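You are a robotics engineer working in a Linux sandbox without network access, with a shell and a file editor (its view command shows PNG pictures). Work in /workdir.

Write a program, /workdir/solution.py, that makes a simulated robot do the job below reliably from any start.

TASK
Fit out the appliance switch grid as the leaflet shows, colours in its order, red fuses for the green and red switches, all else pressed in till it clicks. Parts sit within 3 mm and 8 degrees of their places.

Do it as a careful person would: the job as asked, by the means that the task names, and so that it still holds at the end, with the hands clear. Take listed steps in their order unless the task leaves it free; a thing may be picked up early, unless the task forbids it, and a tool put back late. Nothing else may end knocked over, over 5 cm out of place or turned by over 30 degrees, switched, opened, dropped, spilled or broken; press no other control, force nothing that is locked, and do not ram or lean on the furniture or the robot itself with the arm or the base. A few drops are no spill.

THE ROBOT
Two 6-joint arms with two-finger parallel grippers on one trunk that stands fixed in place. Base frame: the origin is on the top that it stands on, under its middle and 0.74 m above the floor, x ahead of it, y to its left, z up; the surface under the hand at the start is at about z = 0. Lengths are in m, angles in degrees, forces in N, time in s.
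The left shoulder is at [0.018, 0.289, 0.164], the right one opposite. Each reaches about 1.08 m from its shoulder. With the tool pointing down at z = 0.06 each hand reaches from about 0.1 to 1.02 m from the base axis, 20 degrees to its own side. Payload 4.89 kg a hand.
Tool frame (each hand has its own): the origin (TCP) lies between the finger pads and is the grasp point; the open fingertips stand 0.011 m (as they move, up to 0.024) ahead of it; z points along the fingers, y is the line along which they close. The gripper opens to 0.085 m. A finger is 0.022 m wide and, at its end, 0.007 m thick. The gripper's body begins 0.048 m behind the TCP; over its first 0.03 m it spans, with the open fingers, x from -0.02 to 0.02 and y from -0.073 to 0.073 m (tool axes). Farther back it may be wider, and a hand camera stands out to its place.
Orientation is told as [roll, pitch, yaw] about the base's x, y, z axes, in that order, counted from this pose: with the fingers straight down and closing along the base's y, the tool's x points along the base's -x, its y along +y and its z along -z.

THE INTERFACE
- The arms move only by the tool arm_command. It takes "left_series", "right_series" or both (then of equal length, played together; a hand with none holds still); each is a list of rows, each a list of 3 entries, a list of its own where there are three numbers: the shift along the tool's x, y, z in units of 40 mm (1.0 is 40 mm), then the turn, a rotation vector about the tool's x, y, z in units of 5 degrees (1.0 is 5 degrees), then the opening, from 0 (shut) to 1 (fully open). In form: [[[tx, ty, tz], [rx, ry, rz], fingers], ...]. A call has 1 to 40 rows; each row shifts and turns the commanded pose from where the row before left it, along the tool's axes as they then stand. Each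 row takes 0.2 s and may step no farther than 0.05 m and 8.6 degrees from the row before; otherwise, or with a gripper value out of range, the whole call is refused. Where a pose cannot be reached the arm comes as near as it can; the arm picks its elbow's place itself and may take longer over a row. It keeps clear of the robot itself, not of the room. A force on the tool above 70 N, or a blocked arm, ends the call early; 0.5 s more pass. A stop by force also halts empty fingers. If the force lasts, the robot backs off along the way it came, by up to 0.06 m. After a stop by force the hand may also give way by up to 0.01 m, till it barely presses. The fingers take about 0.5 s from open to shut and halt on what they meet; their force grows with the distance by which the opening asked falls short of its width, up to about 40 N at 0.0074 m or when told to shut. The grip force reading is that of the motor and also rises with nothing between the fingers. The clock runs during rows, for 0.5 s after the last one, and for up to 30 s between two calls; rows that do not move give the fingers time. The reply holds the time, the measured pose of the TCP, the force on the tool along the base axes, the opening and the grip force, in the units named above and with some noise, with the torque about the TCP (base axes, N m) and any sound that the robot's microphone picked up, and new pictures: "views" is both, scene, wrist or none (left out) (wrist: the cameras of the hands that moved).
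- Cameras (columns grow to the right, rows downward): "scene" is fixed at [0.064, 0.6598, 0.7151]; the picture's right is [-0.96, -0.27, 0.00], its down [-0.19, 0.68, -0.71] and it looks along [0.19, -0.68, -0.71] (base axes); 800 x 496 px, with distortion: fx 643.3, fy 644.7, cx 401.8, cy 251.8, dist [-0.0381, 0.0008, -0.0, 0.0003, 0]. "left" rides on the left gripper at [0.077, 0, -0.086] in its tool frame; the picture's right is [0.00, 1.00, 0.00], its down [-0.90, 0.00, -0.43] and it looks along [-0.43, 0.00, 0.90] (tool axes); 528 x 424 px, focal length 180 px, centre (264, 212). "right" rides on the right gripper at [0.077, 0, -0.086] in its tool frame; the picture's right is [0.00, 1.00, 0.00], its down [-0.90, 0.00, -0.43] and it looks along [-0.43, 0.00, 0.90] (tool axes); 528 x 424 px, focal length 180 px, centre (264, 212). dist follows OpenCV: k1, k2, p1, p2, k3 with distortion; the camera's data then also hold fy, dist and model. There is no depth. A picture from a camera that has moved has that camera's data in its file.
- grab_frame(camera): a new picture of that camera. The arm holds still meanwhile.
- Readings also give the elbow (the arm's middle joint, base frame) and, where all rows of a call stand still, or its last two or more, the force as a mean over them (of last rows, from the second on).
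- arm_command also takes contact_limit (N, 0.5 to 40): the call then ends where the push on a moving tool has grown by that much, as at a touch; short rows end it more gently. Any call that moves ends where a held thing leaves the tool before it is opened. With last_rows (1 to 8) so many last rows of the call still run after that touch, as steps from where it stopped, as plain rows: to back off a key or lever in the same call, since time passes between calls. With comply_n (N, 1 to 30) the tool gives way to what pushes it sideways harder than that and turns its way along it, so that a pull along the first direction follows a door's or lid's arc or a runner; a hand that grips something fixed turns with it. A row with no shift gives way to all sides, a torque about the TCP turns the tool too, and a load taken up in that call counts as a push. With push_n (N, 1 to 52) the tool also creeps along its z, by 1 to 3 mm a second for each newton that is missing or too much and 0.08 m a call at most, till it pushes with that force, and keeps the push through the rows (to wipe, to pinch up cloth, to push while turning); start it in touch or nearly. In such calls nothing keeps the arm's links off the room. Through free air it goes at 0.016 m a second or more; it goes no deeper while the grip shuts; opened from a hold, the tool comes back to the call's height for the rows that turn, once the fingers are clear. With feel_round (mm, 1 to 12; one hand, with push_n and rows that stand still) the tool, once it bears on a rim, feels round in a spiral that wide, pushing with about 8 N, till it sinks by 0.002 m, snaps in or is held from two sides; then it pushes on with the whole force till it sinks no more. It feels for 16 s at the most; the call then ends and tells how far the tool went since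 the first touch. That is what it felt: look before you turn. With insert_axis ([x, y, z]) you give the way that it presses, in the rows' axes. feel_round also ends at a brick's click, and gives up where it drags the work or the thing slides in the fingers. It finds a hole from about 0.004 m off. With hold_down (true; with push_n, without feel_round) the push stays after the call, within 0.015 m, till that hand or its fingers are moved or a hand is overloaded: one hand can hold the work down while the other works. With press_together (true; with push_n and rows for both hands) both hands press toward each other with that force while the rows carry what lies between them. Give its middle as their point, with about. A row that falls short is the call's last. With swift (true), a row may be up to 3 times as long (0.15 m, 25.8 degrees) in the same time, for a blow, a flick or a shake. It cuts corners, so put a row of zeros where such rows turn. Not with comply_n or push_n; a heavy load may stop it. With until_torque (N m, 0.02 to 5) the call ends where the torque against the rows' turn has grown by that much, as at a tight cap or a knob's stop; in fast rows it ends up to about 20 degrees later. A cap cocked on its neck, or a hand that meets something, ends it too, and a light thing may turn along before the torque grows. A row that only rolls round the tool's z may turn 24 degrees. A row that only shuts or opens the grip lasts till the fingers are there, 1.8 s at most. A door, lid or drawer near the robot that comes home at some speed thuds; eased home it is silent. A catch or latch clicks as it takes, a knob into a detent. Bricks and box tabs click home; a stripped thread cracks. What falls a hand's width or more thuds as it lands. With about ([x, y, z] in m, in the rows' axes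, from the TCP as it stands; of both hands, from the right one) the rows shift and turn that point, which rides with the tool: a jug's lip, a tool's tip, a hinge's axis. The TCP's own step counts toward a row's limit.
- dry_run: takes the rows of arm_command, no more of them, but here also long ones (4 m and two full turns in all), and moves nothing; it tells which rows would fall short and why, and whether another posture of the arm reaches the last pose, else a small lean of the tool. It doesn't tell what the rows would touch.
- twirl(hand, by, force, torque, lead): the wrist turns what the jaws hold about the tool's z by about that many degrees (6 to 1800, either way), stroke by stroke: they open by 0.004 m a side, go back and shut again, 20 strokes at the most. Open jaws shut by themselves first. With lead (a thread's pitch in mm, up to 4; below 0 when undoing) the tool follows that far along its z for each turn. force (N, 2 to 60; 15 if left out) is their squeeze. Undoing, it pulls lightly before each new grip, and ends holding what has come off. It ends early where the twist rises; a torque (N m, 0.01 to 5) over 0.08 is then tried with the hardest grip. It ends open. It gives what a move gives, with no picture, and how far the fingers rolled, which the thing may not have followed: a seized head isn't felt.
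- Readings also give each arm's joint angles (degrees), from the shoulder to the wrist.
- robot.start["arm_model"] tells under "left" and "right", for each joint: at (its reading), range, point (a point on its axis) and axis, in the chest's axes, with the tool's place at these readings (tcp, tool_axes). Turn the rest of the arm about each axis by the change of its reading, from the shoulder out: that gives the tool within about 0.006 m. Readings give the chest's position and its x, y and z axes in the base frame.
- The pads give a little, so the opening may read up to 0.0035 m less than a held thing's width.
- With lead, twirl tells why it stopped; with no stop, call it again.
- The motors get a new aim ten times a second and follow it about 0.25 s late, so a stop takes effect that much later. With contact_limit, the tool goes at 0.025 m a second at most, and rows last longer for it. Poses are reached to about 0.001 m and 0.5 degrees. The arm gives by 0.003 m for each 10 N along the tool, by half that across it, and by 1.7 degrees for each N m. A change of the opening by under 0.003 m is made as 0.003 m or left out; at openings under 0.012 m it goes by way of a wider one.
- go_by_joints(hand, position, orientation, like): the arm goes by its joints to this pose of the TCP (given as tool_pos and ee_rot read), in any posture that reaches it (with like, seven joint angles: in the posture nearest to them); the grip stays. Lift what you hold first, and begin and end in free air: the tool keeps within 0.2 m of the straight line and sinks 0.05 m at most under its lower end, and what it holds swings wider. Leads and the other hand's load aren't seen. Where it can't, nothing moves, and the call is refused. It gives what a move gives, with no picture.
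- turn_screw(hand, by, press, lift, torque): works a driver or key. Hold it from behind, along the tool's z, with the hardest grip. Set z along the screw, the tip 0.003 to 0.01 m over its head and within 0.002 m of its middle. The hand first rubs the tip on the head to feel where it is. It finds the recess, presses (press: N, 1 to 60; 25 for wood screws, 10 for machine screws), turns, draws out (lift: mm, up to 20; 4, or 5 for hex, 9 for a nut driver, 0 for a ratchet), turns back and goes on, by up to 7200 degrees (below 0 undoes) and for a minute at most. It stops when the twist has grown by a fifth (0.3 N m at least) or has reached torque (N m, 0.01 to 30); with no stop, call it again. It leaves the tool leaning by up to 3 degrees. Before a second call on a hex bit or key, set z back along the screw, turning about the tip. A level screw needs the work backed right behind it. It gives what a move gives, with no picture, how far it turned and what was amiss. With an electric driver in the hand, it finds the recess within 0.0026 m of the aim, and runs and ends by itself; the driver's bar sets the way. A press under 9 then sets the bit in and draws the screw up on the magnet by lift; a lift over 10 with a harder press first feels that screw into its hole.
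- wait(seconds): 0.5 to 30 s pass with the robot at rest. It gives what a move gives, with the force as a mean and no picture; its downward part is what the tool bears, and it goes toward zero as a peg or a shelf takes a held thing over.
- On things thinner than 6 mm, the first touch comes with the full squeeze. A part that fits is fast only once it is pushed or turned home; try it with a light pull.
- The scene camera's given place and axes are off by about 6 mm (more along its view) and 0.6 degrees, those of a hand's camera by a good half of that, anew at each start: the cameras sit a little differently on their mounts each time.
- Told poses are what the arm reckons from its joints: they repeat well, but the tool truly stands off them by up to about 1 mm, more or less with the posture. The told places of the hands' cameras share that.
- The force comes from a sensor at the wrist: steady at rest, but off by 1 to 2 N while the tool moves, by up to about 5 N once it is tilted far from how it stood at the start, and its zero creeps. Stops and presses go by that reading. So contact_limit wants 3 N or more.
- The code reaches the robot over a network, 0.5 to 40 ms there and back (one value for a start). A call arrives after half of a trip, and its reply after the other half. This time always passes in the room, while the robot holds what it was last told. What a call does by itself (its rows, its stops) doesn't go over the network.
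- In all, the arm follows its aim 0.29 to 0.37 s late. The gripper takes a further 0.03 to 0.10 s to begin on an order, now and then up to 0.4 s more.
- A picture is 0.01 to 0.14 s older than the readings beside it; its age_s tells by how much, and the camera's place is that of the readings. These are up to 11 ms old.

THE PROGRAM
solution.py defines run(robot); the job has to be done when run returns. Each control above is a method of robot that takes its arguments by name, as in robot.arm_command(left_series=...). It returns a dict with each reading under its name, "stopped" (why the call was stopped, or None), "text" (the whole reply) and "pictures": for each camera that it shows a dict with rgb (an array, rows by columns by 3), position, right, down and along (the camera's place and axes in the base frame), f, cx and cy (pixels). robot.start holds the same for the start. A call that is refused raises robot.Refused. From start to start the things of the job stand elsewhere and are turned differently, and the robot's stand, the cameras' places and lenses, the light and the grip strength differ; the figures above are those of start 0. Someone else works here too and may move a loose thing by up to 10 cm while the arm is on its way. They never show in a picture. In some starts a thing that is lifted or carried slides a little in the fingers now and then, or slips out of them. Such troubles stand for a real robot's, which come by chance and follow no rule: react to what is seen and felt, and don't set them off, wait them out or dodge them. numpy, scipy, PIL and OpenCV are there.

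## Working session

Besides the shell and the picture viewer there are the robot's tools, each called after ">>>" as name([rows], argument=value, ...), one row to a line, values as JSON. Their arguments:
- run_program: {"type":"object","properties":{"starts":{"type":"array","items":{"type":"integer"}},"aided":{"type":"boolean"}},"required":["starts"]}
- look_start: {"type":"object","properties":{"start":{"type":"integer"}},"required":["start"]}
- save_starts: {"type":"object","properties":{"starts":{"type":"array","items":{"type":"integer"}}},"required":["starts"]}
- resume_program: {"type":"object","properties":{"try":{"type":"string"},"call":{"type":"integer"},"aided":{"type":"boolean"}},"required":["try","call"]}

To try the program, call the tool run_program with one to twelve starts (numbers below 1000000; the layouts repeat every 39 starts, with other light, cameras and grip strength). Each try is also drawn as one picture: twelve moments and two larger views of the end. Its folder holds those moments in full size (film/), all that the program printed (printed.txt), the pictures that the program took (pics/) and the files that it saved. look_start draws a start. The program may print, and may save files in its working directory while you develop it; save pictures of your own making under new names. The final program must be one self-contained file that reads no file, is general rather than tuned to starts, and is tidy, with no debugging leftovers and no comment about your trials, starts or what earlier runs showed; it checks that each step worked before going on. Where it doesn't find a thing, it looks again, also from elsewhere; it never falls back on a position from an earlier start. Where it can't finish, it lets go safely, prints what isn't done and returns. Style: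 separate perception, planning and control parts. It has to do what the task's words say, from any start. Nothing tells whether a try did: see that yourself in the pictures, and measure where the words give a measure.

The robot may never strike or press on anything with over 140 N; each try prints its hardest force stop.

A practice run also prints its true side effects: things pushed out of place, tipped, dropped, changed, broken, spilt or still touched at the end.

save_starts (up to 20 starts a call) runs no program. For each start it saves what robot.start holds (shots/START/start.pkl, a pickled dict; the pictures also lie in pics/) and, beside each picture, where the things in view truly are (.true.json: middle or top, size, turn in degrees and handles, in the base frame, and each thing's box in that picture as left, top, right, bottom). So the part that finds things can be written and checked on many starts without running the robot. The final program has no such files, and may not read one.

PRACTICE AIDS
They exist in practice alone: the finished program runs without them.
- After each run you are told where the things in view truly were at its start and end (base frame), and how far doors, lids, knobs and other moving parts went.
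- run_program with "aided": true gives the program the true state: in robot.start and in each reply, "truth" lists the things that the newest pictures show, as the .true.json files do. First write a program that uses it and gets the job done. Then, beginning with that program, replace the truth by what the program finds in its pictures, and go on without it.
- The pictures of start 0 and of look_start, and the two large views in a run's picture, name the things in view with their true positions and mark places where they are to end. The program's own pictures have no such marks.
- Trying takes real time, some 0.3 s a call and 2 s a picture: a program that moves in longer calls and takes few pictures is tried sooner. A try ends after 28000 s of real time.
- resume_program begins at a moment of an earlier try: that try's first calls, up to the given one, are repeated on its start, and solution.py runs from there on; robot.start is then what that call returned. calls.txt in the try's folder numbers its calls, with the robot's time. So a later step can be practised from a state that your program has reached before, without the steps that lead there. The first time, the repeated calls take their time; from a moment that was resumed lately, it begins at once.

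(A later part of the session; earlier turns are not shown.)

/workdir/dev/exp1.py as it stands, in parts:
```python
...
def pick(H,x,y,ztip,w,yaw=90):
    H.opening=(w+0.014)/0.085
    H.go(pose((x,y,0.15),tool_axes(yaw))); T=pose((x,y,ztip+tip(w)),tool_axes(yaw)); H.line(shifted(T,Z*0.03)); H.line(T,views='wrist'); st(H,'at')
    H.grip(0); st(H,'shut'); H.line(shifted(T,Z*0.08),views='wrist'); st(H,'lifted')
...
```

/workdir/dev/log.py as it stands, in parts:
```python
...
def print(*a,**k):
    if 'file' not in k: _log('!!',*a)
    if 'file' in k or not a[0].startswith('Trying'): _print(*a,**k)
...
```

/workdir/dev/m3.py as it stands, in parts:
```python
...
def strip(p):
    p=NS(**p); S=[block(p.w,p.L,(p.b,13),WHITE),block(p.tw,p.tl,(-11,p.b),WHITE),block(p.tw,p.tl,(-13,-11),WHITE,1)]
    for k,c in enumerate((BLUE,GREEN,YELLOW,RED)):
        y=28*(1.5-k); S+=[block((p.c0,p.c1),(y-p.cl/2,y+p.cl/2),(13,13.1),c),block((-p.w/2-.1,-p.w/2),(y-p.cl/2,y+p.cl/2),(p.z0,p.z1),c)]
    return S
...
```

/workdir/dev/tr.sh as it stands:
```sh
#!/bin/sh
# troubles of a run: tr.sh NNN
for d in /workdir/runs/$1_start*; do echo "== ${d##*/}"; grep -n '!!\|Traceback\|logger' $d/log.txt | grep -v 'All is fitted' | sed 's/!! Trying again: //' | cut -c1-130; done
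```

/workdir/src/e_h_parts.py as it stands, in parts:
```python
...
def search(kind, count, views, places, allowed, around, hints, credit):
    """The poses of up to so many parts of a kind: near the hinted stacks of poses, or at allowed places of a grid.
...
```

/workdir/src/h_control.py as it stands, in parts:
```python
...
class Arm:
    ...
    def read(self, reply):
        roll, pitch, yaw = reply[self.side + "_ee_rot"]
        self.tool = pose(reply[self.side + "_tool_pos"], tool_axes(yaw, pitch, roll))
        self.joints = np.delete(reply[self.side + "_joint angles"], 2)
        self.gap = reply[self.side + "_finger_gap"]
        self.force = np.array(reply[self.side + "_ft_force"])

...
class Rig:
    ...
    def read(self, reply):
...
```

View /workdir/runs/030_start158/film.png

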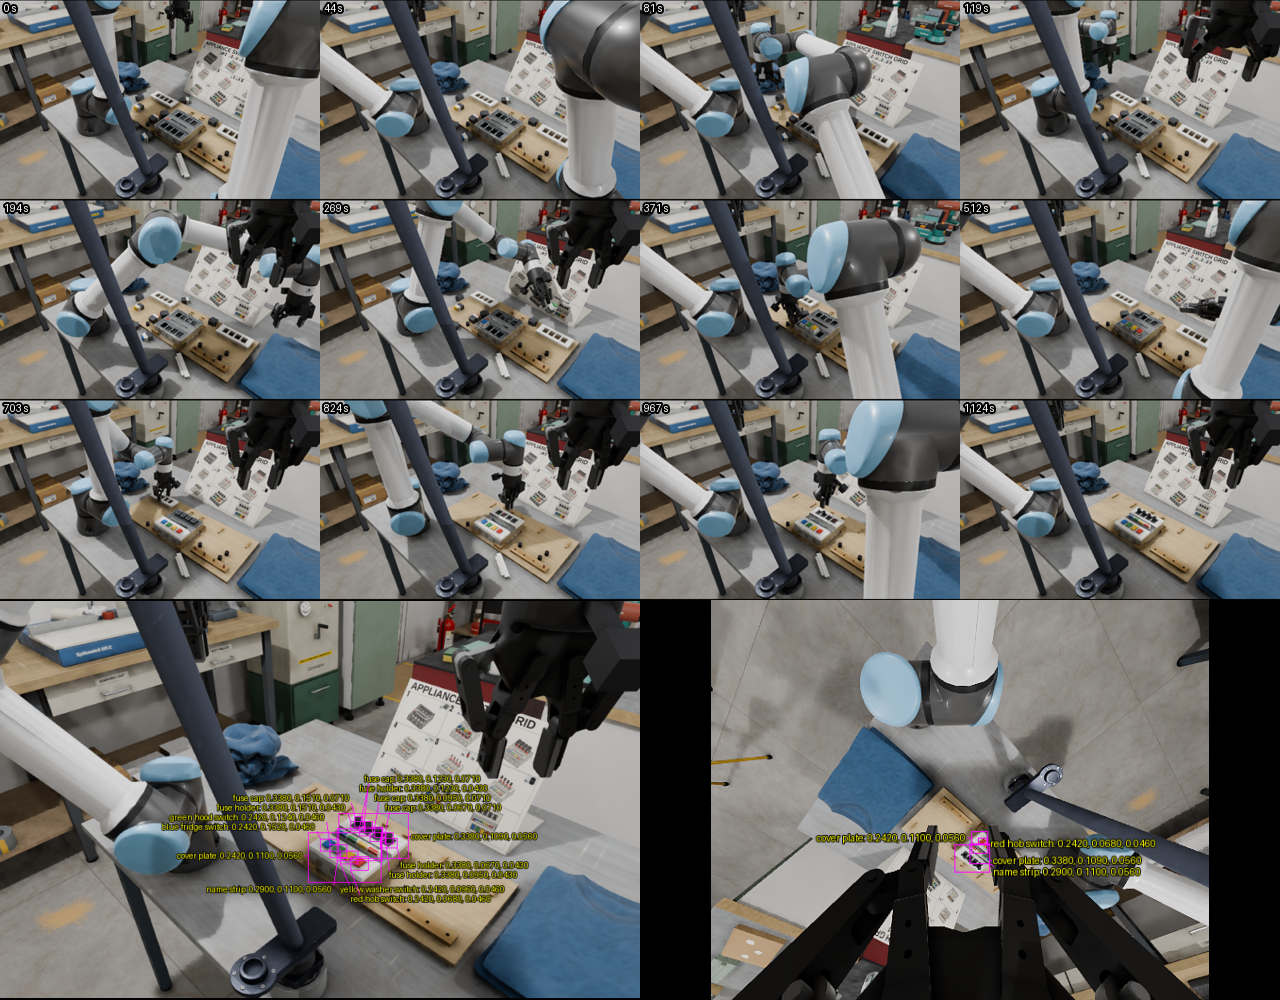

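```bash
cd /workdir && f(){ echo "== $1"; sed -n "$2p" runs/030_start$1/log.txt | grep -v 'head pan\|credit' | cut -c1-150; }; f 163 132,166; f 158 251,262; f 165 36,48; f 181 352,372; f 181 668,684;  f 181 700,722
```

```text
== 163
[297 576s 867r p92]   board d -0.1 0.5 0.3 0.1 0.1 -0.0
[299 581s 879r p92]    text: stopped in row 14 (right hand): touch
[299 581s 879r p92]   feel left 0.4 0.2 8.9 0.4 -0.0 -0.0 F 0 1 0
[301 584s 888r p92]    text: heard: snap
[302 586s 891r p92]   push 45  went -0.1 0.4 -8.3 -0.5 -0.3 -0.1 F 1 3 0 z 75.9 75.9
[304 588s 894r p93]   board d -0.3 -0.2 0.4 0.1 0.2 -0.1
[304 588s 894r p93]   clicked True
[304 588s 894r p93] PICK fuse holder left at 321.6 263.9 19.6 60.6 6.7 3.7 w 32.0 open 46.0 merit 22 tilt 4
[309 600s 902r p94]   confirm fuse holder 0.67 d -0.4 0.5 0.0 0.6 -0.3 -1.8
[311 604s 927r p94]   feel left 0.3 -0.1 -0.9 -0.3 -0.0 0.1 F 0 0 -0
[312 606s 951r p94]   shut 32.4 F 0 0 -0
[313 608s 977r p95]   fit_held fuse holder 0.66 d 0.2 0.7 0.2 0.1 -0.5 -0.0
[313 608s 977r p95] HANDOVER from left
[313 608s 977r p95] !! Trying again: the other hand cannot take the fuse holder
[314 609s 978r p95]   shut 32.4 F 0 0 -1
[314 609s 978r p95] PUTDOWN left
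[317 618s 988r p95]    text: stopped in row 21 (left hand): touch
[317 618s 988r p95]   feel left 0.8 -0.1 9.1 -0.2 0.1 0.1 F 1 -0 0
[327 636s 1004r p98]   board d 0.5 -0.2 0.8 0.1 0.2 0.1
[351 679s 1041r p109] update 11 views [ 0.37 -0.02] [0.63 0.24] 2s lost [] new [('fuse holder', '496.6 109.1 13.6 66.5 -66.1 -70.8')]
[351 679s 1042r p109] PICK fuse holder right at 496.6 109.1 13.6 66.5 -66.1 -70.8 w 32.0 open 46.0 merit 39 tilt 4
[356 693s 1052r p110]   confirm fuse holder 0.53 d 0.1 0.1 -0.0 -0.0 -0.0 -0.0
[358 698s 1055r p110]   feel left -0.0 0.4 -0.5 -0.1 -0.2 -0.1 F 0 0 1
[359 699s 1056r p110]   shut 0.0 F -0 0 1
[361 702s 1060r p110] !! Trying again: the fingers did not get the fuse holder
[369 716s 1074r p113]   board d 0.0 0.1 0.9 0.1 0.2 -0.0
[393 756s 1112r p124] update 11 views [ 0.37 -0.02] [0.63 0.24] 5s lost [] new [('fuse holder', '496.4 51.5 13.3 67.8 -65.9 -69.8')]
[393 756s 1112r p124] PICK fuse holder left at 496.4 51.5 13.3 67.8 -65.9 -69.8 w 32.0 open 46.0 merit 40 tilt 3
[398 772s 1125r p125]   confirm fuse holder 0.55 d 1.0 0.6 0.0 -0.0 -0.0 -0.1
[400 776s 1129r p125]   feel left -0.3 -0.2 -0.1 0.1 -0.2 0.1 F 0 0 0
[401 778s 1131r p125]   shut 32.0 F 0 0 0
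[402 780s 1134r p126]   fit_held fuse holder 0.68 d 0.0 0.8 0.0 0.0 -0.0 -0.1
[402 780s 1134r p126] HANDOVER from left
== 158
[456 851s 1268r p133]   confirm red fuse 0.30 d 0.0 -0.0 0.1 -0.0 -0.2 -0.0
[456 851s 1271r p133] PICK fuse cap left at 304.1 -114.3 20.7 -0.0 0.0 -41.8 w 15.8 open 29.8 merit 53 tilt 0
[459 858s 1277r p134]   confirm fuse cap 0.62 d 1.1 -0.8 -0.0 0.0 -0.0 -0.1
[461 862s 1281r p134]   feel left 0.7 -0.0 -0.0 0.0 -0.2 0.2 F 0 -1 1
[462 863s 1282r p134]   shut 0.0 F 0 -0 1
[464 866s 1284r p134] !! Trying again: the fingers did not get the fuse cap
[472 882s 1300r p137]   board d -0.1 -1.4 0.7 0.0 0.2 0.1
[498 927s 1340r p148] update 11 views [ 0.18 -0.25] [0.44 0.01] 2s lost [] new [('fuse cap', '377.0 -119.8 20.7 0.0 0.0 -142.5')]
[498 927s 1344r p148] PICK fuse cap right at 377.0 -119.8 20.7 0.0 0.0 -142.5 w 15.8 open 29.8 merit 53 tilt 0
[503 942s 1355r p149]   confirm fuse cap 0.51 d 0.1 -0.3 -0.0 -0.0 0.0 0.2
[505 947s 1358r p149]   feel left -0.2 0.5 -0.0 -0.0 0.0 0.0 F 1 -0 0
== 165
[142 280s 437r p56]   clicked True
[142 280s 437r p56] PICK yellow switch right at 245.7 373.2 35.6 -0.4 0.2 0.1 w 30.0 open 44.0 merit 52 tilt 0
[147 291s 446r p57]   confirm yellow switch 0.51 d 0.9 -0.5 -0.0 0.2 -0.1 -0.0
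[149 295s 449r p57]   feel left 0.5 -0.4 0.0 -0.2 -0.1 -0.1 F -0 -0 0
[150 296s 451r p57]   shut 0.0 F 0 0 1
[152 299s 453r p57] !! Trying again: the fingers did not get the yellow switch
[158 309s 463r p60]   board d 0.7 0.6 0.6 0.1 0.2 -0.1
[180 351s 508r p70] update 10 views [0.12 0.24] [0.38 0.5 ] 4s lost [] new [('yellow switch', '247.0 321.5 34.4 0.6 0.4 3.8')]
[180 351s 509r p70] PICK red switch right at 242.1 244.2 25.1 -31.3 104.8 -111.8 w 32.0 open 46.0 merit 38 tilt 4
[185 369s 523r p71]   confirm red switch 0.55 d 0.1 0.4 0.0 0.3 0.2 0.1
[187 374s 526r p71]   feel left -0.4 -0.1 0.1 0.1 -0.2 0.2 F -0 -0 0
[188 375s 528r p71]   shut 32.0 F -0 0 0
== 181
[310 604s 941r p94]   confirm fuse holder 0.44 d -0.2 0.2 0.0 0.1 -0.1 0.1
[312 609s 944r p94]   feel left 0.4 -0.7 0.2 0.0 -0.1 0.1 F 0 -0 0
[313 611s 946r p94]   shut 34.4 F 1 -1 0
[314 613s 948r p95] !! Trying again: the fuse holder is out of the grip
[315 614s 949r p95]   shut 34.4 F 0 -1 0
[315 614s 949r p95] PUTDOWN right
[318 622s 958r p95]   feel left 0.7 -0.0 12.2 0.2 0.0 0.0 F 1 -1 -0
== 181
[535 1033s 1489r p158]   board d 0.1 -0.1 0.2 -0.1 0.2 0.1
[535 1033s 1489r p158]   clicked True
[535 1033s 1494r p158] PICK fuse cap left at 107.2 -169.1 8.0 87.8 -55.4 88.3 w 15.8 open 29.8 merit 32 tilt 0
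[538 1042s 1500r p159]   confirm fuse cap 0.63 d 1.1 -0.3 -0.0 0.0 -0.0 -0.3
[540 1047s 1503r p159]   feel left 0.1 -0.1 0.5 0.2 0.2 -0.3 F 0 -1 0
[541 1048s 1504r p159]   shut 15.2 F -1 -1 1
[542 1050s 1507r p160] !! Trying again: stopped in row 7 (left hand): the held thing left the tool; the commanded pose is now the measured one
[543 1051s 1508r p160]   shut 0.0 F 0 -0 0
== 181
[572 1102s 1552r p172] update 9 views [ 0.03 -0.3 ] [ 0.24 -0.04] 1s lost [] new [('fuse cap', '101.8 -123.4 8.0 -81.5 -62.2 -84.5')]
[572 1102s 1556r p172] PICK fuse cap left at 101.8 -123.4 8.0 -81.5 -62.2 -84.5 w 15.8 open 29.8 merit 31 tilt 3
[575 1112s 1563r p173]   confirm fuse cap 0.71 d 1.1 -0.1 -0.0 0.0 -0.0 -0.1
[577 1116s 1566r p173]   feel left -0.2 -0.2 0.0 -0.0 -0.1 -0.2 F 0 -1 0
[578 1118s 1568r p173]   shut 0.0 F 0 -1 -0
[580 1121s 1570r p173] !! Trying again: the fingers did not get the fuse cap
[588 1137s 1584r p176]   board d 0.1 0.1 1.4 0.2 0.2 -0.0
```

>>> run_program(starts=[167,168,169,173,175,178])

```text
start 167: the program ran to its end; ended at 1152 s after 614 calls; force stops 0; side effects: none; picture: runs/031_start167/film.png
truly, at the start (base frame, m): brown fuse middle [0.24, -0.157, 0.025], turned -90.0 degrees; red fuse middle [0.24, -0.115, 0.025], turned -90.0 degrees; brown fuse middle [0.24, -0.199, 0.025], turned -90.0 degrees; red fuse middle [0.24, -0.241, 0.025], turned -90.0 degrees; blue fridge switch middle [0.347, 0.186, 0.025], turned -20.0 degrees; fuse holder middle [0.186, -0.101, 0.019], turned 180.0 degrees; fuse cap middle [0.172, -0.165, 0.009], turned -42.0 degrees; green hood switch middle [0.325, -0.152, 0.025], turned 41.0 degrees; fuse holder middle [0.401, -0.057, 0.024], turned -101.0 degrees; fuse cap middle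 [0.276, -0.171, 0.021], turned 37.0 degrees; yellow washer switch middle [0.252, 0.296, 0.025], turned 13.0 degrees; fuse holder middle [0.307, 0.129, 0.024], turned 171.0 degrees; fuse cap middle [0.302, -0.231, 0.021], turned -134.0 degrees; red hob switch middle [0.163, 0.015, 0.013], turned -19.0 degrees; fuse holder middle [0.325, 0.273, 0.031], turned -90.0 degrees; fuse cap middle [0.21, -0.203, 0.021], turned -84.0 degrees
truly, at the end (base frame, m): blue fridge switch middle [0.242, 0.052, 0.046], turned 90.0 degrees; fuse holder middle [0.338, -0.004, 0.043], turned 90.0 degrees; fuse cap middle [0.338, -0.004, 0.071], turned -95.0 degrees; green hood switch middle [0.242, 0.024, 0.046], turned -90.0 degrees; fuse holder middle [0.338, -0.032, 0.043], turned 90.0 degrees; fuse cap middle [0.338, 0.052, 0.071], turned -40.0 degrees; yellow washer switch middle [0.242, -0.004, 0.046], turned -90.0 degrees; fuse holder middle [0.338, 0.024, 0.043], turned 90.0 degrees; fuse cap middle [0.338, 0.024, 0.071], turned -170.0 degrees; red hob switch middle [0.242, -0.032, 0.046], turned 90.0 degrees; fuse holder middle [0.338, 0.052, 0.043], turned -90.0 degrees; fuse cap middle [0.338, -0.032, 0.071], turned -178.0 degrees; cover plate middle [0.338, 0.01, 0.056], turned -90.0 degrees; cover plate middle [0.242, 0.01, 0.056], turned -90.0 degrees; name strip middle [0.29, 0.01, 0.056], turned -90.0 degrees
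All is fitted.

start 168: the program ran to its end; ended at 1275 s after 666 calls; force stops 0; side effects: none; picture: runs/031_start168/film.png
truly, at the start (base frame, m): brown fuse middle [0.24, -0.107, 0.025], turned -90.0 degrees; red fuse middle [0.24, -0.065, 0.025], turned -90.0 degrees; brown fuse middle [0.24, -0.149, 0.025], turned -90.0 degrees; red fuse middle [0.24, -0.191, 0.025], turned -90.0 degrees; blue fridge switch middle [0.483, 0.209, 0.016], turned 14.0 degrees; fuse holder middle [0.325, 0.185, 0.031], turned -90.0 degrees; fuse cap middle [0.486, -0.083, 0.009], turned 89.0 degrees; green hood switch middle [0.216, 0.206, 0.025], turned 164.0 degrees; fuse holder middle [0.334, -0.049, 0.024], turned -61.0 degrees; fuse cap middle [0.184, 0.131, 0.009], turned 105.0 degrees; yellow washer switch middle [0.234, 0.331, 0.025], turned -17.0 degrees; fuse holder middle [0.265, 0.264, 0.024], turned -4.0 degrees; fuse cap middle [0.21, -0.177, 0.021], turned 162.0 degrees; red hob switch middle [0.168, 0.036, 0.013], turned -37.0 degrees; fuse holder middle [0.3, 0.342, 0.024], turned 91.0 degrees; fuse cap middle [0.315, -0.203, 0.021], turned -90.0 degrees
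truly, at the end (base frame, m): blue fridge switch middle [0.243, 0.103, 0.046], turned 90.0 degrees; fuse holder middle [0.339, 0.102, 0.043], turned -90.0 degrees; fuse cap middle [0.339, 0.102, 0.071], turned 149.0 degrees; green hood switch middle [0.243, 0.075, 0.046], turned -90.0 degrees; fuse holder middle [0.339, 0.074, 0.043], turned 90.0 degrees; fuse cap middle [0.339, 0.046, 0.071], turned -168.0 degrees; yellow washer switch middle [0.243, 0.047, 0.046], turned -90.0 degrees; fuse holder middle [0.339, 0.046, 0.043], turned 90.0 degrees; fuse cap middle [0.339, 0.018, 0.071], turned 67.0 degrees; red hob switch middle [0.243, 0.019, 0.046], turned 89.0 degrees; fuse holder middle [0.339, 0.018, 0.043], turned -90.0 degrees; fuse cap middle [0.339, 0.074, 0.071], turned -13.0 degrees; cover plate middle [0.339, 0.06, 0.056], turned -91.0 degrees; cover plate middle [0.243, 0.061, 0.056], turned -90.0 degrees; name strip middle [0.291, 0.06, 0.056], turned -90.0 degrees
All is fitted.

start 169: the program ran to its end; ended at 1077 s after 579 calls; force stops 0; side effects: none; picture: runs/031_start169/film.png
truly, at the start (base frame, m): brown fuse middle [0.24, -0.207, 0.025], turned -90.0 degrees; red fuse middle [0.24, -0.165, 0.025], turned -90.0 degrees; brown fuse middle [0.24, -0.249, 0.025], turned -90.0 degrees; red fuse middle [0.24, -0.291, 0.025], turned -90.0 degrees; blue fridge switch middle [0.42, 0.042, 0.025], turned 179.0 degrees; fuse holder middle [0.327, 0.189, 0.024], turned 125.0 degrees; fuse cap middle [0.185, 0.078, 0.009], turned 129.0 degrees; green hood switch middle [0.156, 0.114, 0.013], turned 36.0 degrees; fuse holder middle [0.305, 0.109, 0.024], turned -56.0 degrees; fuse cap middle [0.356, -0.171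, 0.021], turned 127.0 degrees; yellow washer switch middle [0.233, 0.245, 0.025], turned -22.0 degrees; fuse holder middle [0.174, 0.184, 0.012], turned -84.0 degrees; fuse cap middle [0.201, -0.244, 0.021], turned 90.0 degrees; red hob switch middle [0.181, -0.152, 0.018], turned -167.0 degrees; fuse holder middle [0.329, 0.268, 0.018], turned 93.0 degrees; fuse cap middle [0.27, -0.296, 0.021], turned 106.0 degrees
truly, at the end (base frame, m): blue fridge switch middle [0.242, 0.001, 0.046], turned 90.0 degrees; fuse holder middle [0.338, -0.027, 0.043], turned 90.0 degrees; fuse cap middle [0.338, -0.055, 0.071], turned -139.0 degrees; green hood switch middle [0.242, -0.027, 0.046], turned -91.0 degrees; fuse holder middle [0.338, 0.001, 0.043], turned 91.0 degrees; fuse cap middle [0.338, 0.001, 0.071], turned -155.0 degrees; yellow washer switch middle [0.242, -0.055, 0.046], turned 90.0 degrees; fuse holder middle [0.338, -0.055, 0.043], turned -90.0 degrees; fuse cap middle [0.338, -0.027, 0.071], turned 11.0 degrees; red hob switch middle [0.242, -0.083, 0.046], turned 90.0 degrees; fuse holder middle [0.338, -0.083, 0.043], turned -90.0 degrees; fuse cap middle [0.338, -0.083, 0.071], turned 11.0 degrees; cover plate middle [0.242, -0.041, 0.056], turned -90.0 degrees; cover plate middle [0.338, -0.041, 0.056], turned -90.0 degrees; name strip middle [0.29, -0.041, 0.056], turned -90.0 degrees
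All is fitted.

start 173: the program ran to its end; ended at 1064 s after 548 calls; force stops 0; side effects: none; picture: runs/031_start173/film.png
truly, at the start (base frame, m): brown fuse middle [0.24, -0.157, 0.025], turned -90.0 degrees; red fuse middle [0.24, -0.115, 0.025], turned -90.0 degrees; brown fuse middle [0.24, -0.199, 0.025], turned -90.0 degrees; red fuse middle [0.24, -0.241, 0.025], turned -90.0 degrees; blue fridge switch middle [0.35, 0.216, 0.025], turned 179.0 degrees; fuse holder middle [0.175, 0.106, 0.012], turned 38.0 degrees; fuse cap middle [0.485, -0.032, 0.009], turned -13.0 degrees; green hood switch middle [0.168, -0.077, 0.013], turned -58.0 degrees; fuse holder middle [0.482, 0.188, 0.018], turned -10.0 degrees; fuse cap middle [0.153, 0.047, 0.009], turned 153.0 degrees; yellow washer switch middle [0.245, 0.273, 0.034], turned -90.0 degrees; fuse holder middle [0.266, 0.182, 0.024], turned 97.0 degrees; fuse cap middle [0.203, -0.181, 0.021], turned -153.0 degrees; red hob switch middle [0.171, 0.199, 0.013], turned -76.0 degrees; fuse holder middle [0.308, 0.288, 0.024], turned 95.0 degrees; fuse cap middle [0.315, -0.201, 0.021], turned -179.0 degrees
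truly, at the end (base frame, m): blue fridge switch middle [0.243, 0.052, 0.046], turned 90.0 degrees; fuse holder middle [0.339, -0.032, 0.043], turned -90.0 degrees; fuse cap middle [0.339, 0.052, 0.071], turned 61.0 degrees; green hood switch middle [0.243, 0.024, 0.046], turned 90.0 degrees; fuse holder middle [0.339, -0.004, 0.043], turned 90.0 degrees; fuse cap middle [0.339, -0.032, 0.071], turned 176.0 degrees; yellow washer switch middle [0.243, -0.004, 0.046], turned -90.0 degrees; fuse holder middle [0.339, 0.024, 0.043], turned -90.0 degrees; fuse cap middle [0.339, -0.004, 0.071], turned 129.0 degrees; red hob switch middle [0.243, -0.032, 0.046], turned -90.0 degrees; fuse holder middle [0.339, 0.052, 0.043], turned -90.0 degrees; fuse cap middle [0.339, 0.024, 0.071], turned -100.0 degrees; cover plate middle [0.339, 0.01, 0.056], turned -90.0 degrees; cover plate middle [0.243, 0.01, 0.056], turned -90.0 degrees; name strip middle [0.291, 0.01, 0.056], turned -90.0 degrees
All is fitted.

start 175: the program ran to its end; ended at 1081 s after 562 calls; force stops 0; side effects: none; picture: runs/031_start175/film.png
truly, at the start (base frame, m): brown fuse middle [0.24, -0.157, 0.025], turned -90.0 degrees; red fuse middle [0.24, -0.115, 0.025], turned -90.0 degrees; brown fuse middle [0.24, -0.199, 0.025], turned -90.0 degrees; red fuse middle [0.24, -0.241, 0.025], turned -90.0 degrees; fuse holder middle [0.474, -0.043, 0.02], turned 9.0 degrees; fuse cap middle [0.184, -0.053, 0.009], turned -78.0 degrees; green hood switch middle [0.232, 0.152, 0.025], turned -95.0 degrees; fuse holder middle [0.299, 0.168, 0.024], turned 160.0 degrees; fuse cap middle [0.175, -0.15, 0.009], turned 144.0 degrees; yellow washer switch middle [0.294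, 0.316, 0.018], turned 88.0 degrees; fuse holder middle [0.452, 0.044, 0.024], turned -85.0 degrees; fuse cap middle [0.205, -0.236, 0.021], turned -106.0 degrees; fuse holder middle [0.346, 0.279, 0.024], turned 29.0 degrees; fuse cap middle [0.338, -0.246, 0.021], turned -176.0 degrees; cover plate middle [0.41, 0.21, 0.024], turned -90.0 degrees; cover plate middle [0.41, -0.19, 0.024], turned -90.0 degrees
truly, at the end (base frame, m): blue fridge switch middle [0.243, 0.052, 0.046], turned -90.0 degrees; fuse holder middle [0.339, -0.004, 0.043], turned 90.0 degrees; fuse cap middle [0.339, -0.004, 0.071], turned -168.0 degrees; green hood switch middle [0.243, 0.024, 0.046], turned -90.0 degrees; fuse holder middle [0.339, 0.052, 0.043], turned 90.0 degrees; fuse cap middle [0.339, 0.024, 0.071], turned 69.0 degrees; yellow washer switch middle [0.243, -0.004, 0.046], turned -90.0 degrees; fuse holder middle [0.339, -0.032, 0.043], turned 90.0 degrees; fuse cap middle [0.339, -0.032, 0.071], turned 176.0 degrees; red hob switch middle [0.243, -0.032, 0.046], turned -89.0 degrees; fuse holder middle [0.339, 0.024, 0.043], turned 91.0 degrees; fuse cap middle [0.339, 0.052, 0.071], turned -91.0 degrees; cover plate middle [0.339, 0.01, 0.056], turned -90.0 degrees; cover plate middle [0.243, 0.01, 0.056], turned -90.0 degrees; name strip middle [0.291, 0.01, 0.056], turned -90.0 degrees
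All is fitted.

start 178: the program ran to its end; ended at 1161 s after 606 calls; force stops 0; side effects: none; picture: runs/031_start178/film.png
truly, at the start (base frame, m): brown fuse middle [0.24, -0.207, 0.025], turned -90.0 degrees; red fuse middle [0.24, -0.165, 0.025], turned -90.0 degrees; brown fuse middle [0.24, -0.249, 0.025], turned -90.0 degrees; red fuse middle [0.24, -0.291, 0.025], turned -90.0 degrees; blue fridge switch middle [0.175, 0.075, 0.013], turned 48.0 degrees; fuse holder middle [0.248, 0.179, 0.024], turned 114.0 degrees; green hood switch middle [0.317, 0.118, 0.025], turned 140.0 degrees; fuse holder middle [0.477, 0.192, 0.017], turned 1.0 degrees; fuse cap middle [0.437, -0.136, 0.021], turned 71.0 degrees; yellow washer switch middle [0.245, 0.223, 0.034], turned -90.0 degrees; fuse holder middle [0.325, 0.177, 0.031], turned -90.0 degrees; fuse cap middle [0.271, -0.295, 0.021], turned 145.0 degrees; red hob switch middle [0.172, -0.03, 0.013], turned 80.0 degrees; fuse holder middle [0.325, 0.223, 0.031], turned -90.0 degrees; fuse cap middle [0.315, -0.303, 0.021], turned -90.0 degrees; cover plate middle [0.41, 0.16, 0.024], turned -90.0 degrees
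truly, at the end (base frame, m): blue fridge switch middle [0.243, 0.002, 0.046], turned -90.0 degrees; fuse holder middle [0.339, -0.054, 0.043], turned -90.0 degrees; fuse cap middle [0.339, -0.026, 0.071], turned -156.0 degrees; green hood switch middle [0.243, -0.026, 0.046], turned -90.0 degrees; fuse holder middle [0.339, -0.082, 0.043], turned 90.0 degrees; fuse cap middle [0.339, 0.002, 0.071], turned 138.0 degrees; yellow washer switch middle [0.243, -0.054, 0.046], turned -90.0 degrees; fuse holder middle [0.339, 0.002, 0.043], turned -90.0 degrees; fuse cap middle [0.339, -0.082, 0.071], turned 55.0 degrees; red hob switch middle [0.243, -0.082, 0.046], turned 90.0 degrees; fuse holder middle [0.339, -0.026, 0.043], turned -90.0 degrees; fuse cap middle [0.339, -0.054, 0.071], turned 3.0 degrees; cover plate middle [0.243, -0.04, 0.056], turned -90.0 degrees; cover plate middle [0.339, -0.04, 0.056], turned -90.0 degrees; name strip middle [0.291, -0.04, 0.056], turned -90.0 degrees
All is fitted.
```

```bash
cd /workdir; dev/tr.sh 031; cat > dev/audit.py <<'P'
import glob,re,sys
for d in sorted(sum((glob.glob(f'/workdir/runs/{r}_start*') for r in sys.argv[1:]),[])):
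    L=open(d+'/log.txt').read().splitlines(); cur=None; ins=[]; pick=None; other=set(); top=0
    for l in L:
        m=re.search(r'PICK (\w+ \w+) \w+ at (\S+) (\S+)',l)
        if m: pick=(m.group(1),float(m.group(3)))
        m=re.search(r'INSERT (\w+ \w+) \w+ (\S+) (\S+)',l)
        if m: cur=dict(name=m.group(1),y=float(m.group(3)),snap=0,src=pick[1]); ins.append(cur)
        m=re.search(r'heard: ([^|]*)',l)
        if m:
            if 'snap' in m.group(1) and cur: cur['snap']+=1
            else: other.add(m.group(1).strip())
    mute=[f"{i['name']}@{i['y']:.0f}" for i in ins if not i['snap'] and not i['name'].endswith('fuse')]
    fuses=[i for i in ins if i['name'].endswith('fuse')]; top=max(f['src'] for f in fuses)
    print(d[-12:],'snaps',sum(i['snap'] for i in ins),'no snap:',mute,'other sounds',other,'fuses',' '.join(f"{f['name'][0]}{round((top-f['src'])/42)}>{f['y']:.0f}" for f in fuses),'sw',' '.join(f"{i['name'][0]}>{i['y']:.0f}" for i in ins if 'switch' in i['name']))
P
python dev/audit.py 030 031
```

```text
== 031_start167
141:[300 575s 847r p90] the fingers did not get the fuse holder
317:[547 1026s 1437r p165] stopped in row 7 (left hand): the held thing left the tool; the commanded pose is now the measured one
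== 031_start168
305:[525 984s 1384r p152] the name strip had to be drawn into the open
315:[563 1066s 1486r p166] the name strip had to be drawn into the open
325:[601 1156s 1601r p180] the name strip had to be drawn into the open
== 031_start169
== 031_start173
== 031_start175
== 031_start178
9:[103 216s 340r p46] stopped in row 7 (right hand): the held thing left the tool; the commanded pose is now the measured one
16:[142 285s 406r p61] the green switch is not where it was
030_start156 snaps 15 no snap: [] other sounds set() fuses b1>42 r0>14 b2>-14 r3>-42 sw b>42 g>14 y>-14 r>-42
030_start158 snaps 15 no snap: [] other sounds set() fuses b1>42 r0>14 b2>-14 r3>-42 sw b>42 g>14 y>-14 r>-42
030_start163 snaps 15 no snap: [] other sounds set() fuses b1>42 r0>14 b2>-14 r3>-42 sw b>42 g>14 y>-14 r>-42
030_start165 snaps 15 no snap: [] other sounds set() fuses b1>42 r0>14 b2>-14 r3>-42 sw b>42 g>14 r>-42 y>-14
030_start166 snaps 15 no snap: [] other sounds set() fuses b1>42 r0>14 b2>-14 r3>-42 sw b>42 g>14 y>-14 r>-42
030_start181 snaps 15 no snap: [] other sounds set() fuses b1>42 r0>14 b2>-14 r3>-42 sw b>42 g>14 y>-14 r>-42
031_start167 snaps 15 no snap: [] other sounds set() fuses b1>42 r0>14 b2>-14 r3>-42 sw b>42 g>14 y>-14 r>-42
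031_start168 snaps 15 no snap: [] other sounds set() fuses b1>42 r0>14 b2>-14 r3>-42 sw b>42 g>14 y>-14 r>-42
031_start169 snaps 15 no snap: [] other sounds set() fuses b1>42 r0>14 b2>-14 r3>-42 sw b>42 g>14 y>-14 r>-42
031_start173 snaps 15 no snap: [] other sounds set() fuses b1>42 r0>14 b2>-14 r3>-42 sw b>42 g>14 y>-14 r>-42
031_start175 snaps 15 no snap: [] other sounds set() fuses b1>42 r0>14 b2>-14 r3>-42 sw b>42 g>14 y>-14 r>-42
031_start178 snaps 15 no snap: [] other sounds set() fuses b1>42 r0>14 b2>-14 r3>-42 sw y>-14 r>-42 b>42 g>14
```

```bash
cd /workdir && sed -n 298,345p runs/031_start168/log.txt | grep -v 'credit' | cut -c1-170
```

```text
[517 957s 1349r p151]   push 28  went 0.4 -0.4 -1.3 -0.2 -0.1 -0.0 F -1 -0 4 z 94.6 94.7
[519 960s 1352r p152]   board d -0.1 0.3 0.7 0.1 0.2 -0.0
[519 960s 1352r p152]   clicked True
[519 960s 1363r p152]    plan_pick name strip 10s None 395.6 43.8 22.3 -0.9 -101.1 -3.1
[519 960s 1363r p152] DRAG 395.6 43.8 22.3 -0.9 -101.1 -3.1
[520 972s 1371r p152]   shut 0.0 F -0 -1 0
[523 980s 1377r p152]   feel left -0.1 0.1 0.2 -0.1 -0.1 -0.2 F -0 -1 1
[525 984s 1384r p152] !! Trying again: the name strip had to be drawn into the open
[533 999s 1399r p155]   board d -0.7 1.0 0.9 0.1 0.1 0.1
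[557 1038s 1443r p166] update 11 views [ 0.28 -0.09] [0.54 0.17] 4s lost [] new [('name strip', '394.5 44.6 20.1 0.0 -90.3 -0.2')]
[557 1038s 1453r p166]    plan_pick name strip 10s None 394.5 44.6 20.1 0.0 -90.3 -0.2
[557 1038s 1453r p166] DRAG 394.5 44.6 20.1 0.0 -90.3 -0.2
[558 1053s 1467r p166]   shut 0.0 F -0 -1 0
[561 1061s 1476r p166]    text: stopped in row 20 (left hand): touch
[561 1061s 1476r p166]   feel left -0.0 -0.8 3.4 -0.2 0.1 0.1 F 0 -1 0
[563 1066s 1486r p166] !! Trying again: the name strip had to be drawn into the open
[571 1079s 1501r p169]   board d 0.0 -0.5 0.6 0.1 0.1 0.0
[595 1118s 1551r p180] update 11 views [ 0.28 -0.11] [0.54 0.15] 11s lost [] new [('name strip', '394.7 32.4 20.0 -0.0 -90.3 -0.0')]
[595 1118s 1561r p180]    plan_pick name strip 10s None 394.7 32.4 20.0 -0.0 -90.3 -0.0
[595 1118s 1561r p180] DRAG 394.7 32.4 20.0 -0.0 -90.3 -0.0
[596 1140s 1579r p180]   shut 0.0 F -0 -1 0
[599 1151s 1592r p180]    text: stopped in row 20 (left hand): touch
[599 1151s 1592r p180]   feel left -0.3 -0.4 3.7 -0.1 -0.0 0.1 F 0 -1 1
[601 1156s 1601r p180] !! Trying again: the name strip had to be drawn into the open
[609 1169s 1618r p183]   board d 0.0 0.0 0.6 0.2 0.1 0.0
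[633 1208s 1665r p194] update 11 views [ 0.28 -0.13] [0.54 0.13] 5s lost [] new [('name strip', '394.1 23.5 19.8 1.5 -89.8 1.2')]
[633 1208s 1666r p194] PICK name strip left at 394.1 23.5 19.8 1.5 -89.8 1.2 w 18.0 open 32.0 merit 31 tilt 0
[636 1221s 1677r p195]   confirm name strip 0.79 d 0.5 -0.6 -0.0 -0.0 0.1 0.0
[638 1225s 1680r p195]   feel left 0.1 0.3 0.1 0.0 0.1 0.0 F -0 -1 1
[639 1226s 1682r p195]   shut 17.9 F 0 -1 1
[640 1228s 1685r p196]   fit_held name strip 0.82 d 0.0 -0.3 0.0 0.0 -0.1 -0.1
[640 1228s 1685r p196] HANDOVER from left
[642 1234s 1691r p197]   fit_held name strip 0.74 d -0.0 0.3 0.0 0.0 -0.1 -0.1
[645 1238s 1697r p198]   fit_held name strip 0.44 d 0.4 0.2 1.0 -0.1 -0.0 0.0
[647 1242s 1702r p198]   feel left 0.1 0.3 -0.4 -0.1 0.0 -0.2 F -2 2 -2
[648 1243s 1703r p198]   shut 14.1 F -2 2 -2
[650 1246s 1706r p198] INSERT name strip right 0.0 0.0 56.0 0.0 grasp 0.4 0.0 29.9 127.3 127.3 0.0
[654 1255s 1718r p199]   fit_held name strip 0.54 d -0.4 -0.7 -0.3 -0.0 0.2 0.0
[655 1257s 1721r p200]   fit_held name strip 0.57 d 0.2 0.1 0.1 0.0 0.1 0.0
[655 1257s 1722r p200]   board d -0.0 0.4 1.0 -0.2 0.3 -0.1
[657 1261s 1727r p200]   feel left 0.1 0.2 2.1 0.2 -0.0 0.2 F -1 -2 3
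[659 1264s 1733r p200]    text: heard: snap
```

>>> run_program(starts=[180,183,186,188,194,231])

```text
start 180: the program ran to its end; ended at 1057 s after 555 calls; force stops 0; side effects: none; picture: runs/032_start180/film.png
truly, at the start (base frame, m): blue fridge switch middle [0.176, 0.139, 0.013], turned -56.0 degrees; fuse holder middle [0.204, 0.24, 0.024], turned 66.0 degrees; fuse cap middle [0.239, 0.113, 0.021], turned -173.0 degrees; green hood switch middle [0.172, 0.009, 0.013], turned 126.0 degrees; fuse holder middle [0.306, -0.113, 0.024], turned -74.0 degrees; fuse cap middle [0.21, -0.143, 0.021], turned 125.0 degrees; yellow washer switch middle [0.277, 0.24, 0.025], turned 175.0 degrees; fuse holder middle [0.478, 0.027, 0.018], turned 18.0 degrees; fuse cap middle [0.267, -0.237, 0.021], turned 43.0 degrees; red hob switch middle [0.156, 0.085, 0.013], turned 86.0 degrees; fuse holder middle [0.196, 0.314, 0.018], turned 125.0 degrees; fuse cap middle [0.204, -0.207, 0.021], turned 146.0 degrees; cover plate middle [0.41, 0.21, 0.024], turned -90.0 degrees; cover plate middle [0.41, -0.19, 0.024], turned -90.0 degrees; name strip middle [0.438, -0.043, 0.019], turned 14.0 degrees; switch grid leaflet middle [0.636, -0.003, 0.133], turned -95.0 degrees
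truly, at the end (base frame, m): blue fridge switch middle [0.243, 0.052, 0.046], turned -90.0 degrees; fuse holder middle [0.339, 0.024, 0.043], turned -90.0 degrees; fuse cap middle [0.339, 0.052, 0.071], turned -171.0 degrees; green hood switch middle [0.243, 0.024, 0.046], turned -90.0 degrees; fuse holder middle [0.339, 0.052, 0.043], turned 90.0 degrees; fuse cap middle [0.339, -0.004, 0.071], turned 34.0 degrees; yellow washer switch middle [0.243, -0.004, 0.046], turned -90.0 degrees; fuse holder middle [0.339, -0.004, 0.043], turned 89.0 degrees; fuse cap middle [0.339, -0.032, 0.071], turned 127.0 degrees; red hob switch middle [0.243, -0.032, 0.046], turned -90.0 degrees; fuse holder middle [0.339, -0.032, 0.043], turned -90.0 degrees; fuse cap middle [0.339, 0.024, 0.071], turned 61.0 degrees; cover plate middle [0.339, 0.01, 0.056], turned -90.0 degrees; cover plate middle [0.243, 0.01, 0.056], turned -90.0 degrees; name strip middle [0.291, 0.01, 0.056], turned -90.0 degrees
All is fitted.

start 183: the program ran to its end; ended at 1077 s after 568 calls; force stops 0; side effects: none; picture: runs/032_start183/film.png
truly, at the start (base frame, m): brown fuse middle [0.24, -0.207, 0.025], turned -90.0 degrees; red fuse middle [0.24, -0.165, 0.025], turned -90.0 degrees; brown fuse middle [0.24, -0.249, 0.025], turned -90.0 degrees; red fuse middle [0.24, -0.291, 0.025], turned -90.0 degrees; blue fridge switch middle [0.163, 0.117, 0.013], turned -97.0 degrees; fuse holder middle [0.259, 0.134, 0.024], turned 139.0 degrees; fuse cap middle [0.473, -0.162, 0.009], turned 91.0 degrees; green hood switch middle [0.174, -0.054, 0.013], turned 8.0 degrees; fuse holder middle [0.342, 0.096, 0.024], turned 82.0 degrees; fuse cap middle [0.483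, 0.038, 0.009], turned -125.0 degrees; yellow washer switch middle [0.245, 0.223, 0.034], turned -90.0 degrees; fuse holder middle [0.325, 0.177, 0.031], turned -90.0 degrees; fuse cap middle [0.315, -0.257, 0.021], turned -90.0 degrees; red hob switch middle [0.18, 0.067, 0.018], turned 158.0 degrees; fuse holder middle [0.334, 0.23, 0.024], turned 106.0 degrees; fuse cap middle [0.176, -0.241, 0.009], turned -32.0 degrees
truly, at the end (base frame, m): red fuse middle [0.339, -0.081, 0.064], turned -120.0 degrees; blue fridge switch middle [0.243, 0.002, 0.046], turned -90.0 degrees; fuse holder middle [0.339, -0.053, 0.043], turned 90.0 degrees; fuse cap middle [0.339, -0.081, 0.071], turned 176.0 degrees; green hood switch middle [0.243, -0.026, 0.046], turned 90.0 degrees; fuse holder middle [0.339, -0.025, 0.043], turned -91.0 degrees; fuse cap middle [0.339, 0.003, 0.071], turned 165.0 degrees; yellow washer switch middle [0.243, -0.054, 0.046], turned -90.0 degrees; fuse holder middle [0.339, 0.003, 0.043], turned -90.0 degrees; fuse cap middle [0.339, -0.025, 0.071], turned -3.0 degrees; red hob switch middle [0.243, -0.082, 0.046], turned -90.0 degrees; fuse holder middle [0.339, -0.081, 0.043], turned 90.0 degrees; fuse cap middle [0.339, -0.053, 0.071], turned -102.0 degrees; cover plate middle [0.243, -0.04, 0.056], turned -90.0 degrees; cover plate middle [0.339, -0.039, 0.056], turned -90.0 degrees; name strip middle [0.291, -0.039, 0.056], turned -90.0 degrees
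All is fitted.

start 186: the program ran to its end; ended at 1105 s after 569 calls; force stops 0; side effects: none; picture: runs/032_start186/film.png
truly, at the start (base frame, m): blue fridge switch middle [0.248, 0.284, 0.025], turned -23.0 degrees; fuse holder middle [0.479, 0.107, 0.017], turned -2.0 degrees; fuse cap middle [0.189, -0.061, 0.009], turned 118.0 degrees; green hood switch middle [0.158, 0.186, 0.013], turned 172.0 degrees; fuse holder middle [0.159, 0.052, 0.012], turned 169.0 degrees; fuse cap middle [0.478, -0.075, 0.008], turned 91.0 degrees; yellow washer switch middle [0.245, 0.373, 0.034], turned -90.0 degrees; fuse holder middle [0.317, 0.278, 0.024], turned 159.0 degrees; fuse cap middle [0.206, -0.11, 0.021], turned 71.0 degrees; fuse holder middle [0.325, 0.373, 0.031], turned -90.0 degrees; fuse cap middle [0.326, -0.138, 0.021], turned 117.0 degrees; cover plate middle [0.41, 0.31, 0.024], turned -90.0 degrees; cover plate middle [0.41, -0.09, 0.024], turned -90.0 degrees; name strip middle [0.42, 0.11, 0.025], turned -90.0 degrees; switch grid leaflet middle [0.651, 0.174, 0.133], turned -91.0 degrees; blue work t-shirt middle [0.378, 0.579, 0.054], its own corners (two of the hem, then the upper outer ends) [[0.467, 0.55, 0.002], [0.418, 0.568, 0.001], [0.481, 0.64, 0.016], [0.451, 0.622, 0.005]], the middle of its top edge [0.348, 0.584, 0.098], 10% lying open
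truly, at the end (base frame, m): blue fridge switch middle [0.244, 0.152, 0.046], turned 90.0 degrees; fuse holder middle [0.34, 0.124, 0.043], turned 90.0 degrees; fuse cap middle [0.34, 0.096, 0.071], turned 31.0 degrees; green hood switch middle [0.244, 0.124, 0.046], turned -90.0 degrees; fuse holder middle [0.34, 0.096, 0.043], turned -90.0 degrees; fuse cap middle [0.34, 0.068, 0.071], turned 43.0 degrees; yellow washer switch middle [0.244, 0.096, 0.046], turned -90.0 degrees; fuse holder middle [0.34, 0.068, 0.043], turned 90.0 degrees; fuse cap middle [0.34, 0.124, 0.071], turned -17.0 degrees; red hob switch middle [0.244, 0.068, 0.046], turned -90.0 degrees; fuse holder middle [0.34, 0.152, 0.043], turned 91.0 degrees; fuse cap middle [0.34, 0.152, 0.071], turned -178.0 degrees; cover plate middle [0.34, 0.11, 0.056], turned 90.0 degrees; cover plate middle [0.244, 0.11, 0.056], turned -90.0 degrees; name strip middle [0.292, 0.11, 0.056], turned -90.0 degrees
All is fitted.

start 188: the program ran to its end; ended at 1587 s after 794 calls; force stops 0; side effects: none; picture: runs/032_start188/film.png
truly, at the start (base frame, m): brown fuse middle [0.24, -0.107, 0.025], turned -90.0 degrees; red fuse middle [0.24, -0.065, 0.025], turned -90.0 degrees; brown fuse middle [0.24, -0.149, 0.025], turned -90.0 degrees; red fuse middle [0.24, -0.191, 0.025], turned -90.0 degrees; blue fridge switch middle [0.245, 0.277, 0.034], turned -90.0 degrees; fuse holder middle [0.168, 0.286, 0.012], turned -179.0 degrees; fuse cap middle [0.49, -0.049, 0.009], turned -2.0 degrees; green hood switch middle [0.176, -0.011, 0.013], turned 66.0 degrees; fuse holder middle [0.155, 0.181, 0.012], turned 144.0 degrees; fuse cap middle [0.341, -0.114, 0.021],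 turned -165.0 degrees; yellow washer switch middle [0.245, 0.323, 0.034], turned -90.0 degrees; fuse holder middle [0.313, 0.28, 0.024], turned -157.0 degrees; fuse cap middle [0.476, -0.151, 0.008], turned -180.0 degrees; red hob switch middle [0.223, 0.185, 0.025], turned 163.0 degrees; fuse holder middle [0.32, 0.362, 0.02], turned 83.0 degrees; fuse cap middle [0.281, -0.134, 0.021], turned -47.0 degrees
truly, at the end (base frame, m): blue fridge switch middle [0.242, 0.101, 0.046], turned -90.0 degrees; fuse holder middle [0.339, 0.018, 0.043], turned -90.0 degrees; fuse cap middle [0.338, 0.102, 0.071], turned 68.0 degrees; green hood switch middle [0.243, 0.073, 0.046], turned 91.0 degrees; fuse holder middle [0.339, 0.074, 0.043], turned -89.0 degrees; fuse cap middle [0.339, 0.074, 0.071], turned -102.0 degrees; yellow washer switch middle [0.243, 0.045, 0.046], turned -90.0 degrees; fuse holder middle [0.338, 0.102, 0.043], turned -89.0 degrees; fuse cap middle [0.339, 0.018, 0.071], turned 90.0 degrees; red hob switch middle [0.243, 0.017, 0.046], turned -89.0 degrees; fuse holder middle [0.339, 0.046, 0.043], turned 91.0 degrees; fuse cap middle [0.339, 0.046, 0.071], turned -112.0 degrees; cover plate middle [0.339, 0.06, 0.056], turned -89.0 degrees; cover plate middle [0.243, 0.059, 0.056], turned -89.0 degrees; name strip middle [0.291, 0.06, 0.056], turned -89.0 degrees
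All is fitted.

start 194: the program ran to its end; ended at 1110 s after 565 calls; force stops 0; side effects: none; picture: runs/032_start194/film.png
truly, at the start (base frame, m): brown fuse middle [0.24, -0.157, 0.025], turned -90.0 degrees; red fuse middle [0.24, -0.115, 0.025], turned -90.0 degrees; brown fuse middle [0.24, -0.199, 0.025], turned -90.0 degrees; red fuse middle [0.24, -0.241, 0.025], turned -90.0 degrees; blue fridge switch middle [0.322, 0.234, 0.025], turned -104.0 degrees; fuse holder middle [0.17, 0.097, 0.012], turned 148.0 degrees; fuse cap middle [0.292, -0.089, 0.021], turned 178.0 degrees; green hood switch middle [0.182, 0.159, 0.019], turned -176.0 degrees; fuse holder middle [0.187, 0.216, 0.02], turned -173.0 degrees; fuse cap middle [0.177, 0.032, 0.009], turned -45.0 degrees; yellow washer switch middle [0.278, 0.297, 0.025], turned -153.0 degrees; fuse holder middle [0.27, 0.175, 0.024], turned -41.0 degrees; fuse cap middle [0.291, -0.209, 0.021], turned 166.0 degrees; red hob switch middle [0.484, 0.183, 0.016], turned 33.0 degrees; fuse holder middle [0.339, 0.285, 0.024], turned 177.0 degrees; fuse cap middle [0.291, -0.244, 0.021], turned -16.0 degrees
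truly, at the end (base frame, m): blue fridge switch middle [0.243, 0.051, 0.046], turned -90.0 degrees; fuse holder middle [0.339, -0.004, 0.043], turned -90.0 degrees; fuse cap middle [0.339, 0.052, 0.071], turned 178.0 degrees; green hood switch middle [0.243, 0.023, 0.046], turned -90.0 degrees; fuse holder middle [0.339, -0.032, 0.043], turned -90.0 degrees; fuse cap middle [0.339, -0.032, 0.071], turned 32.0 degrees; yellow washer switch middle [0.243, -0.005, 0.046], turned -90.0 degrees; fuse holder middle [0.339, 0.052, 0.043], turned 90.0 degrees; fuse cap middle [0.339, 0.024, 0.071], turned 138.0 degrees; red hob switch middle [0.243, -0.033, 0.046], turned 90.0 degrees; fuse holder middle [0.339, 0.024, 0.043], turned 90.0 degrees; fuse cap middle [0.339, -0.004, 0.071], turned -43.0 degrees; cover plate middle [0.339, 0.01, 0.056], turned -90.0 degrees; cover plate middle [0.243, 0.009, 0.056], turned -90.0 degrees; name strip middle [0.291, 0.01, 0.056], turned -90.0 degrees
All is fitted.

start 231: the program ran to its end; ended at 1376 s after 702 calls; force stops 0; side effects: none; picture: runs/032_start231/film.png
truly, at the start (base frame, m): blue fridge switch middle [0.195, 0.277, 0.034], turned -90.0 degrees; fuse holder middle [0.126, 0.002, 0.012], turned 7.0 degrees; fuse cap middle [0.291, -0.11, 0.021], turned 151.0 degrees; green hood switch middle [0.137, 0.179, 0.02], turned -180.0 degrees; fuse holder middle [0.303, 0.272, 0.024], turned 7.0 degrees; fuse cap middle [0.193, 0.175, 0.021], turned 49.0 degrees; fuse holder middle [0.132, 0.253, 0.017], turned -179.0 degrees; fuse cap middle [0.409, -0.154, 0.021], turned 178.0 degrees; red hob switch middle [0.265, 0.18, 0.025], turned -173.0 degrees; fuse holder middle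 [0.289, 0.34, 0.024], turned -93.0 degrees; fuse cap middle [0.139, -0.194, 0.008], turned 91.0 degrees; cover plate middle [0.36, 0.26, 0.024], turned -90.0 degrees; cover plate middle [0.36, -0.14, 0.024], turned -90.0 degrees; name strip middle [0.383, 0.125, 0.019], turned 135.0 degrees; switch grid leaflet middle [0.576, 0.021, 0.133], turned -88.0 degrees; blue work t-shirt middle [0.328, 0.529, 0.054], its own corners (two of the hem, then the upper outer ends) [[0.417, 0.5, 0.002], [0.368, 0.518, 0.001], [0.431, 0.59, 0.016], [0.401, 0.572, 0.005]], the middle of its top edge [0.298, 0.534, 0.098], 10% lying open
truly, at the end (base frame, m): blue fridge switch middle [0.193, 0.102, 0.046], turned -90.0 degrees; fuse holder middle [0.289, 0.018, 0.043], turned 90.0 degrees; fuse cap middle [0.289, 0.074, 0.071], turned 107.0 degrees; green hood switch middle [0.193, 0.074, 0.046], turned -90.0 degrees; fuse holder middle [0.289, 0.102, 0.043], turned 90.0 degrees; fuse cap middle [0.289, 0.046, 0.071], turned 83.0 degrees; yellow washer switch middle [0.193, 0.046, 0.046], turned -90.0 degrees; fuse holder middle [0.289, 0.046, 0.043], turned -90.0 degrees; fuse cap middle [0.289, 0.102, 0.071], turned -114.0 degrees; red hob switch middle [0.193, 0.018, 0.046], turned -90.0 degrees; fuse holder middle [0.289, 0.074, 0.043], turned -90.0 degrees; fuse cap middle [0.289, 0.018, 0.071], turned -43.0 degrees; cover plate middle [0.289, 0.06, 0.056], turned -90.0 degrees; cover plate middle [0.193, 0.06, 0.056], turned -90.0 degrees; name strip middle [0.241, 0.06, 0.056], turned -90.0 degrees
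All is fitted.
```

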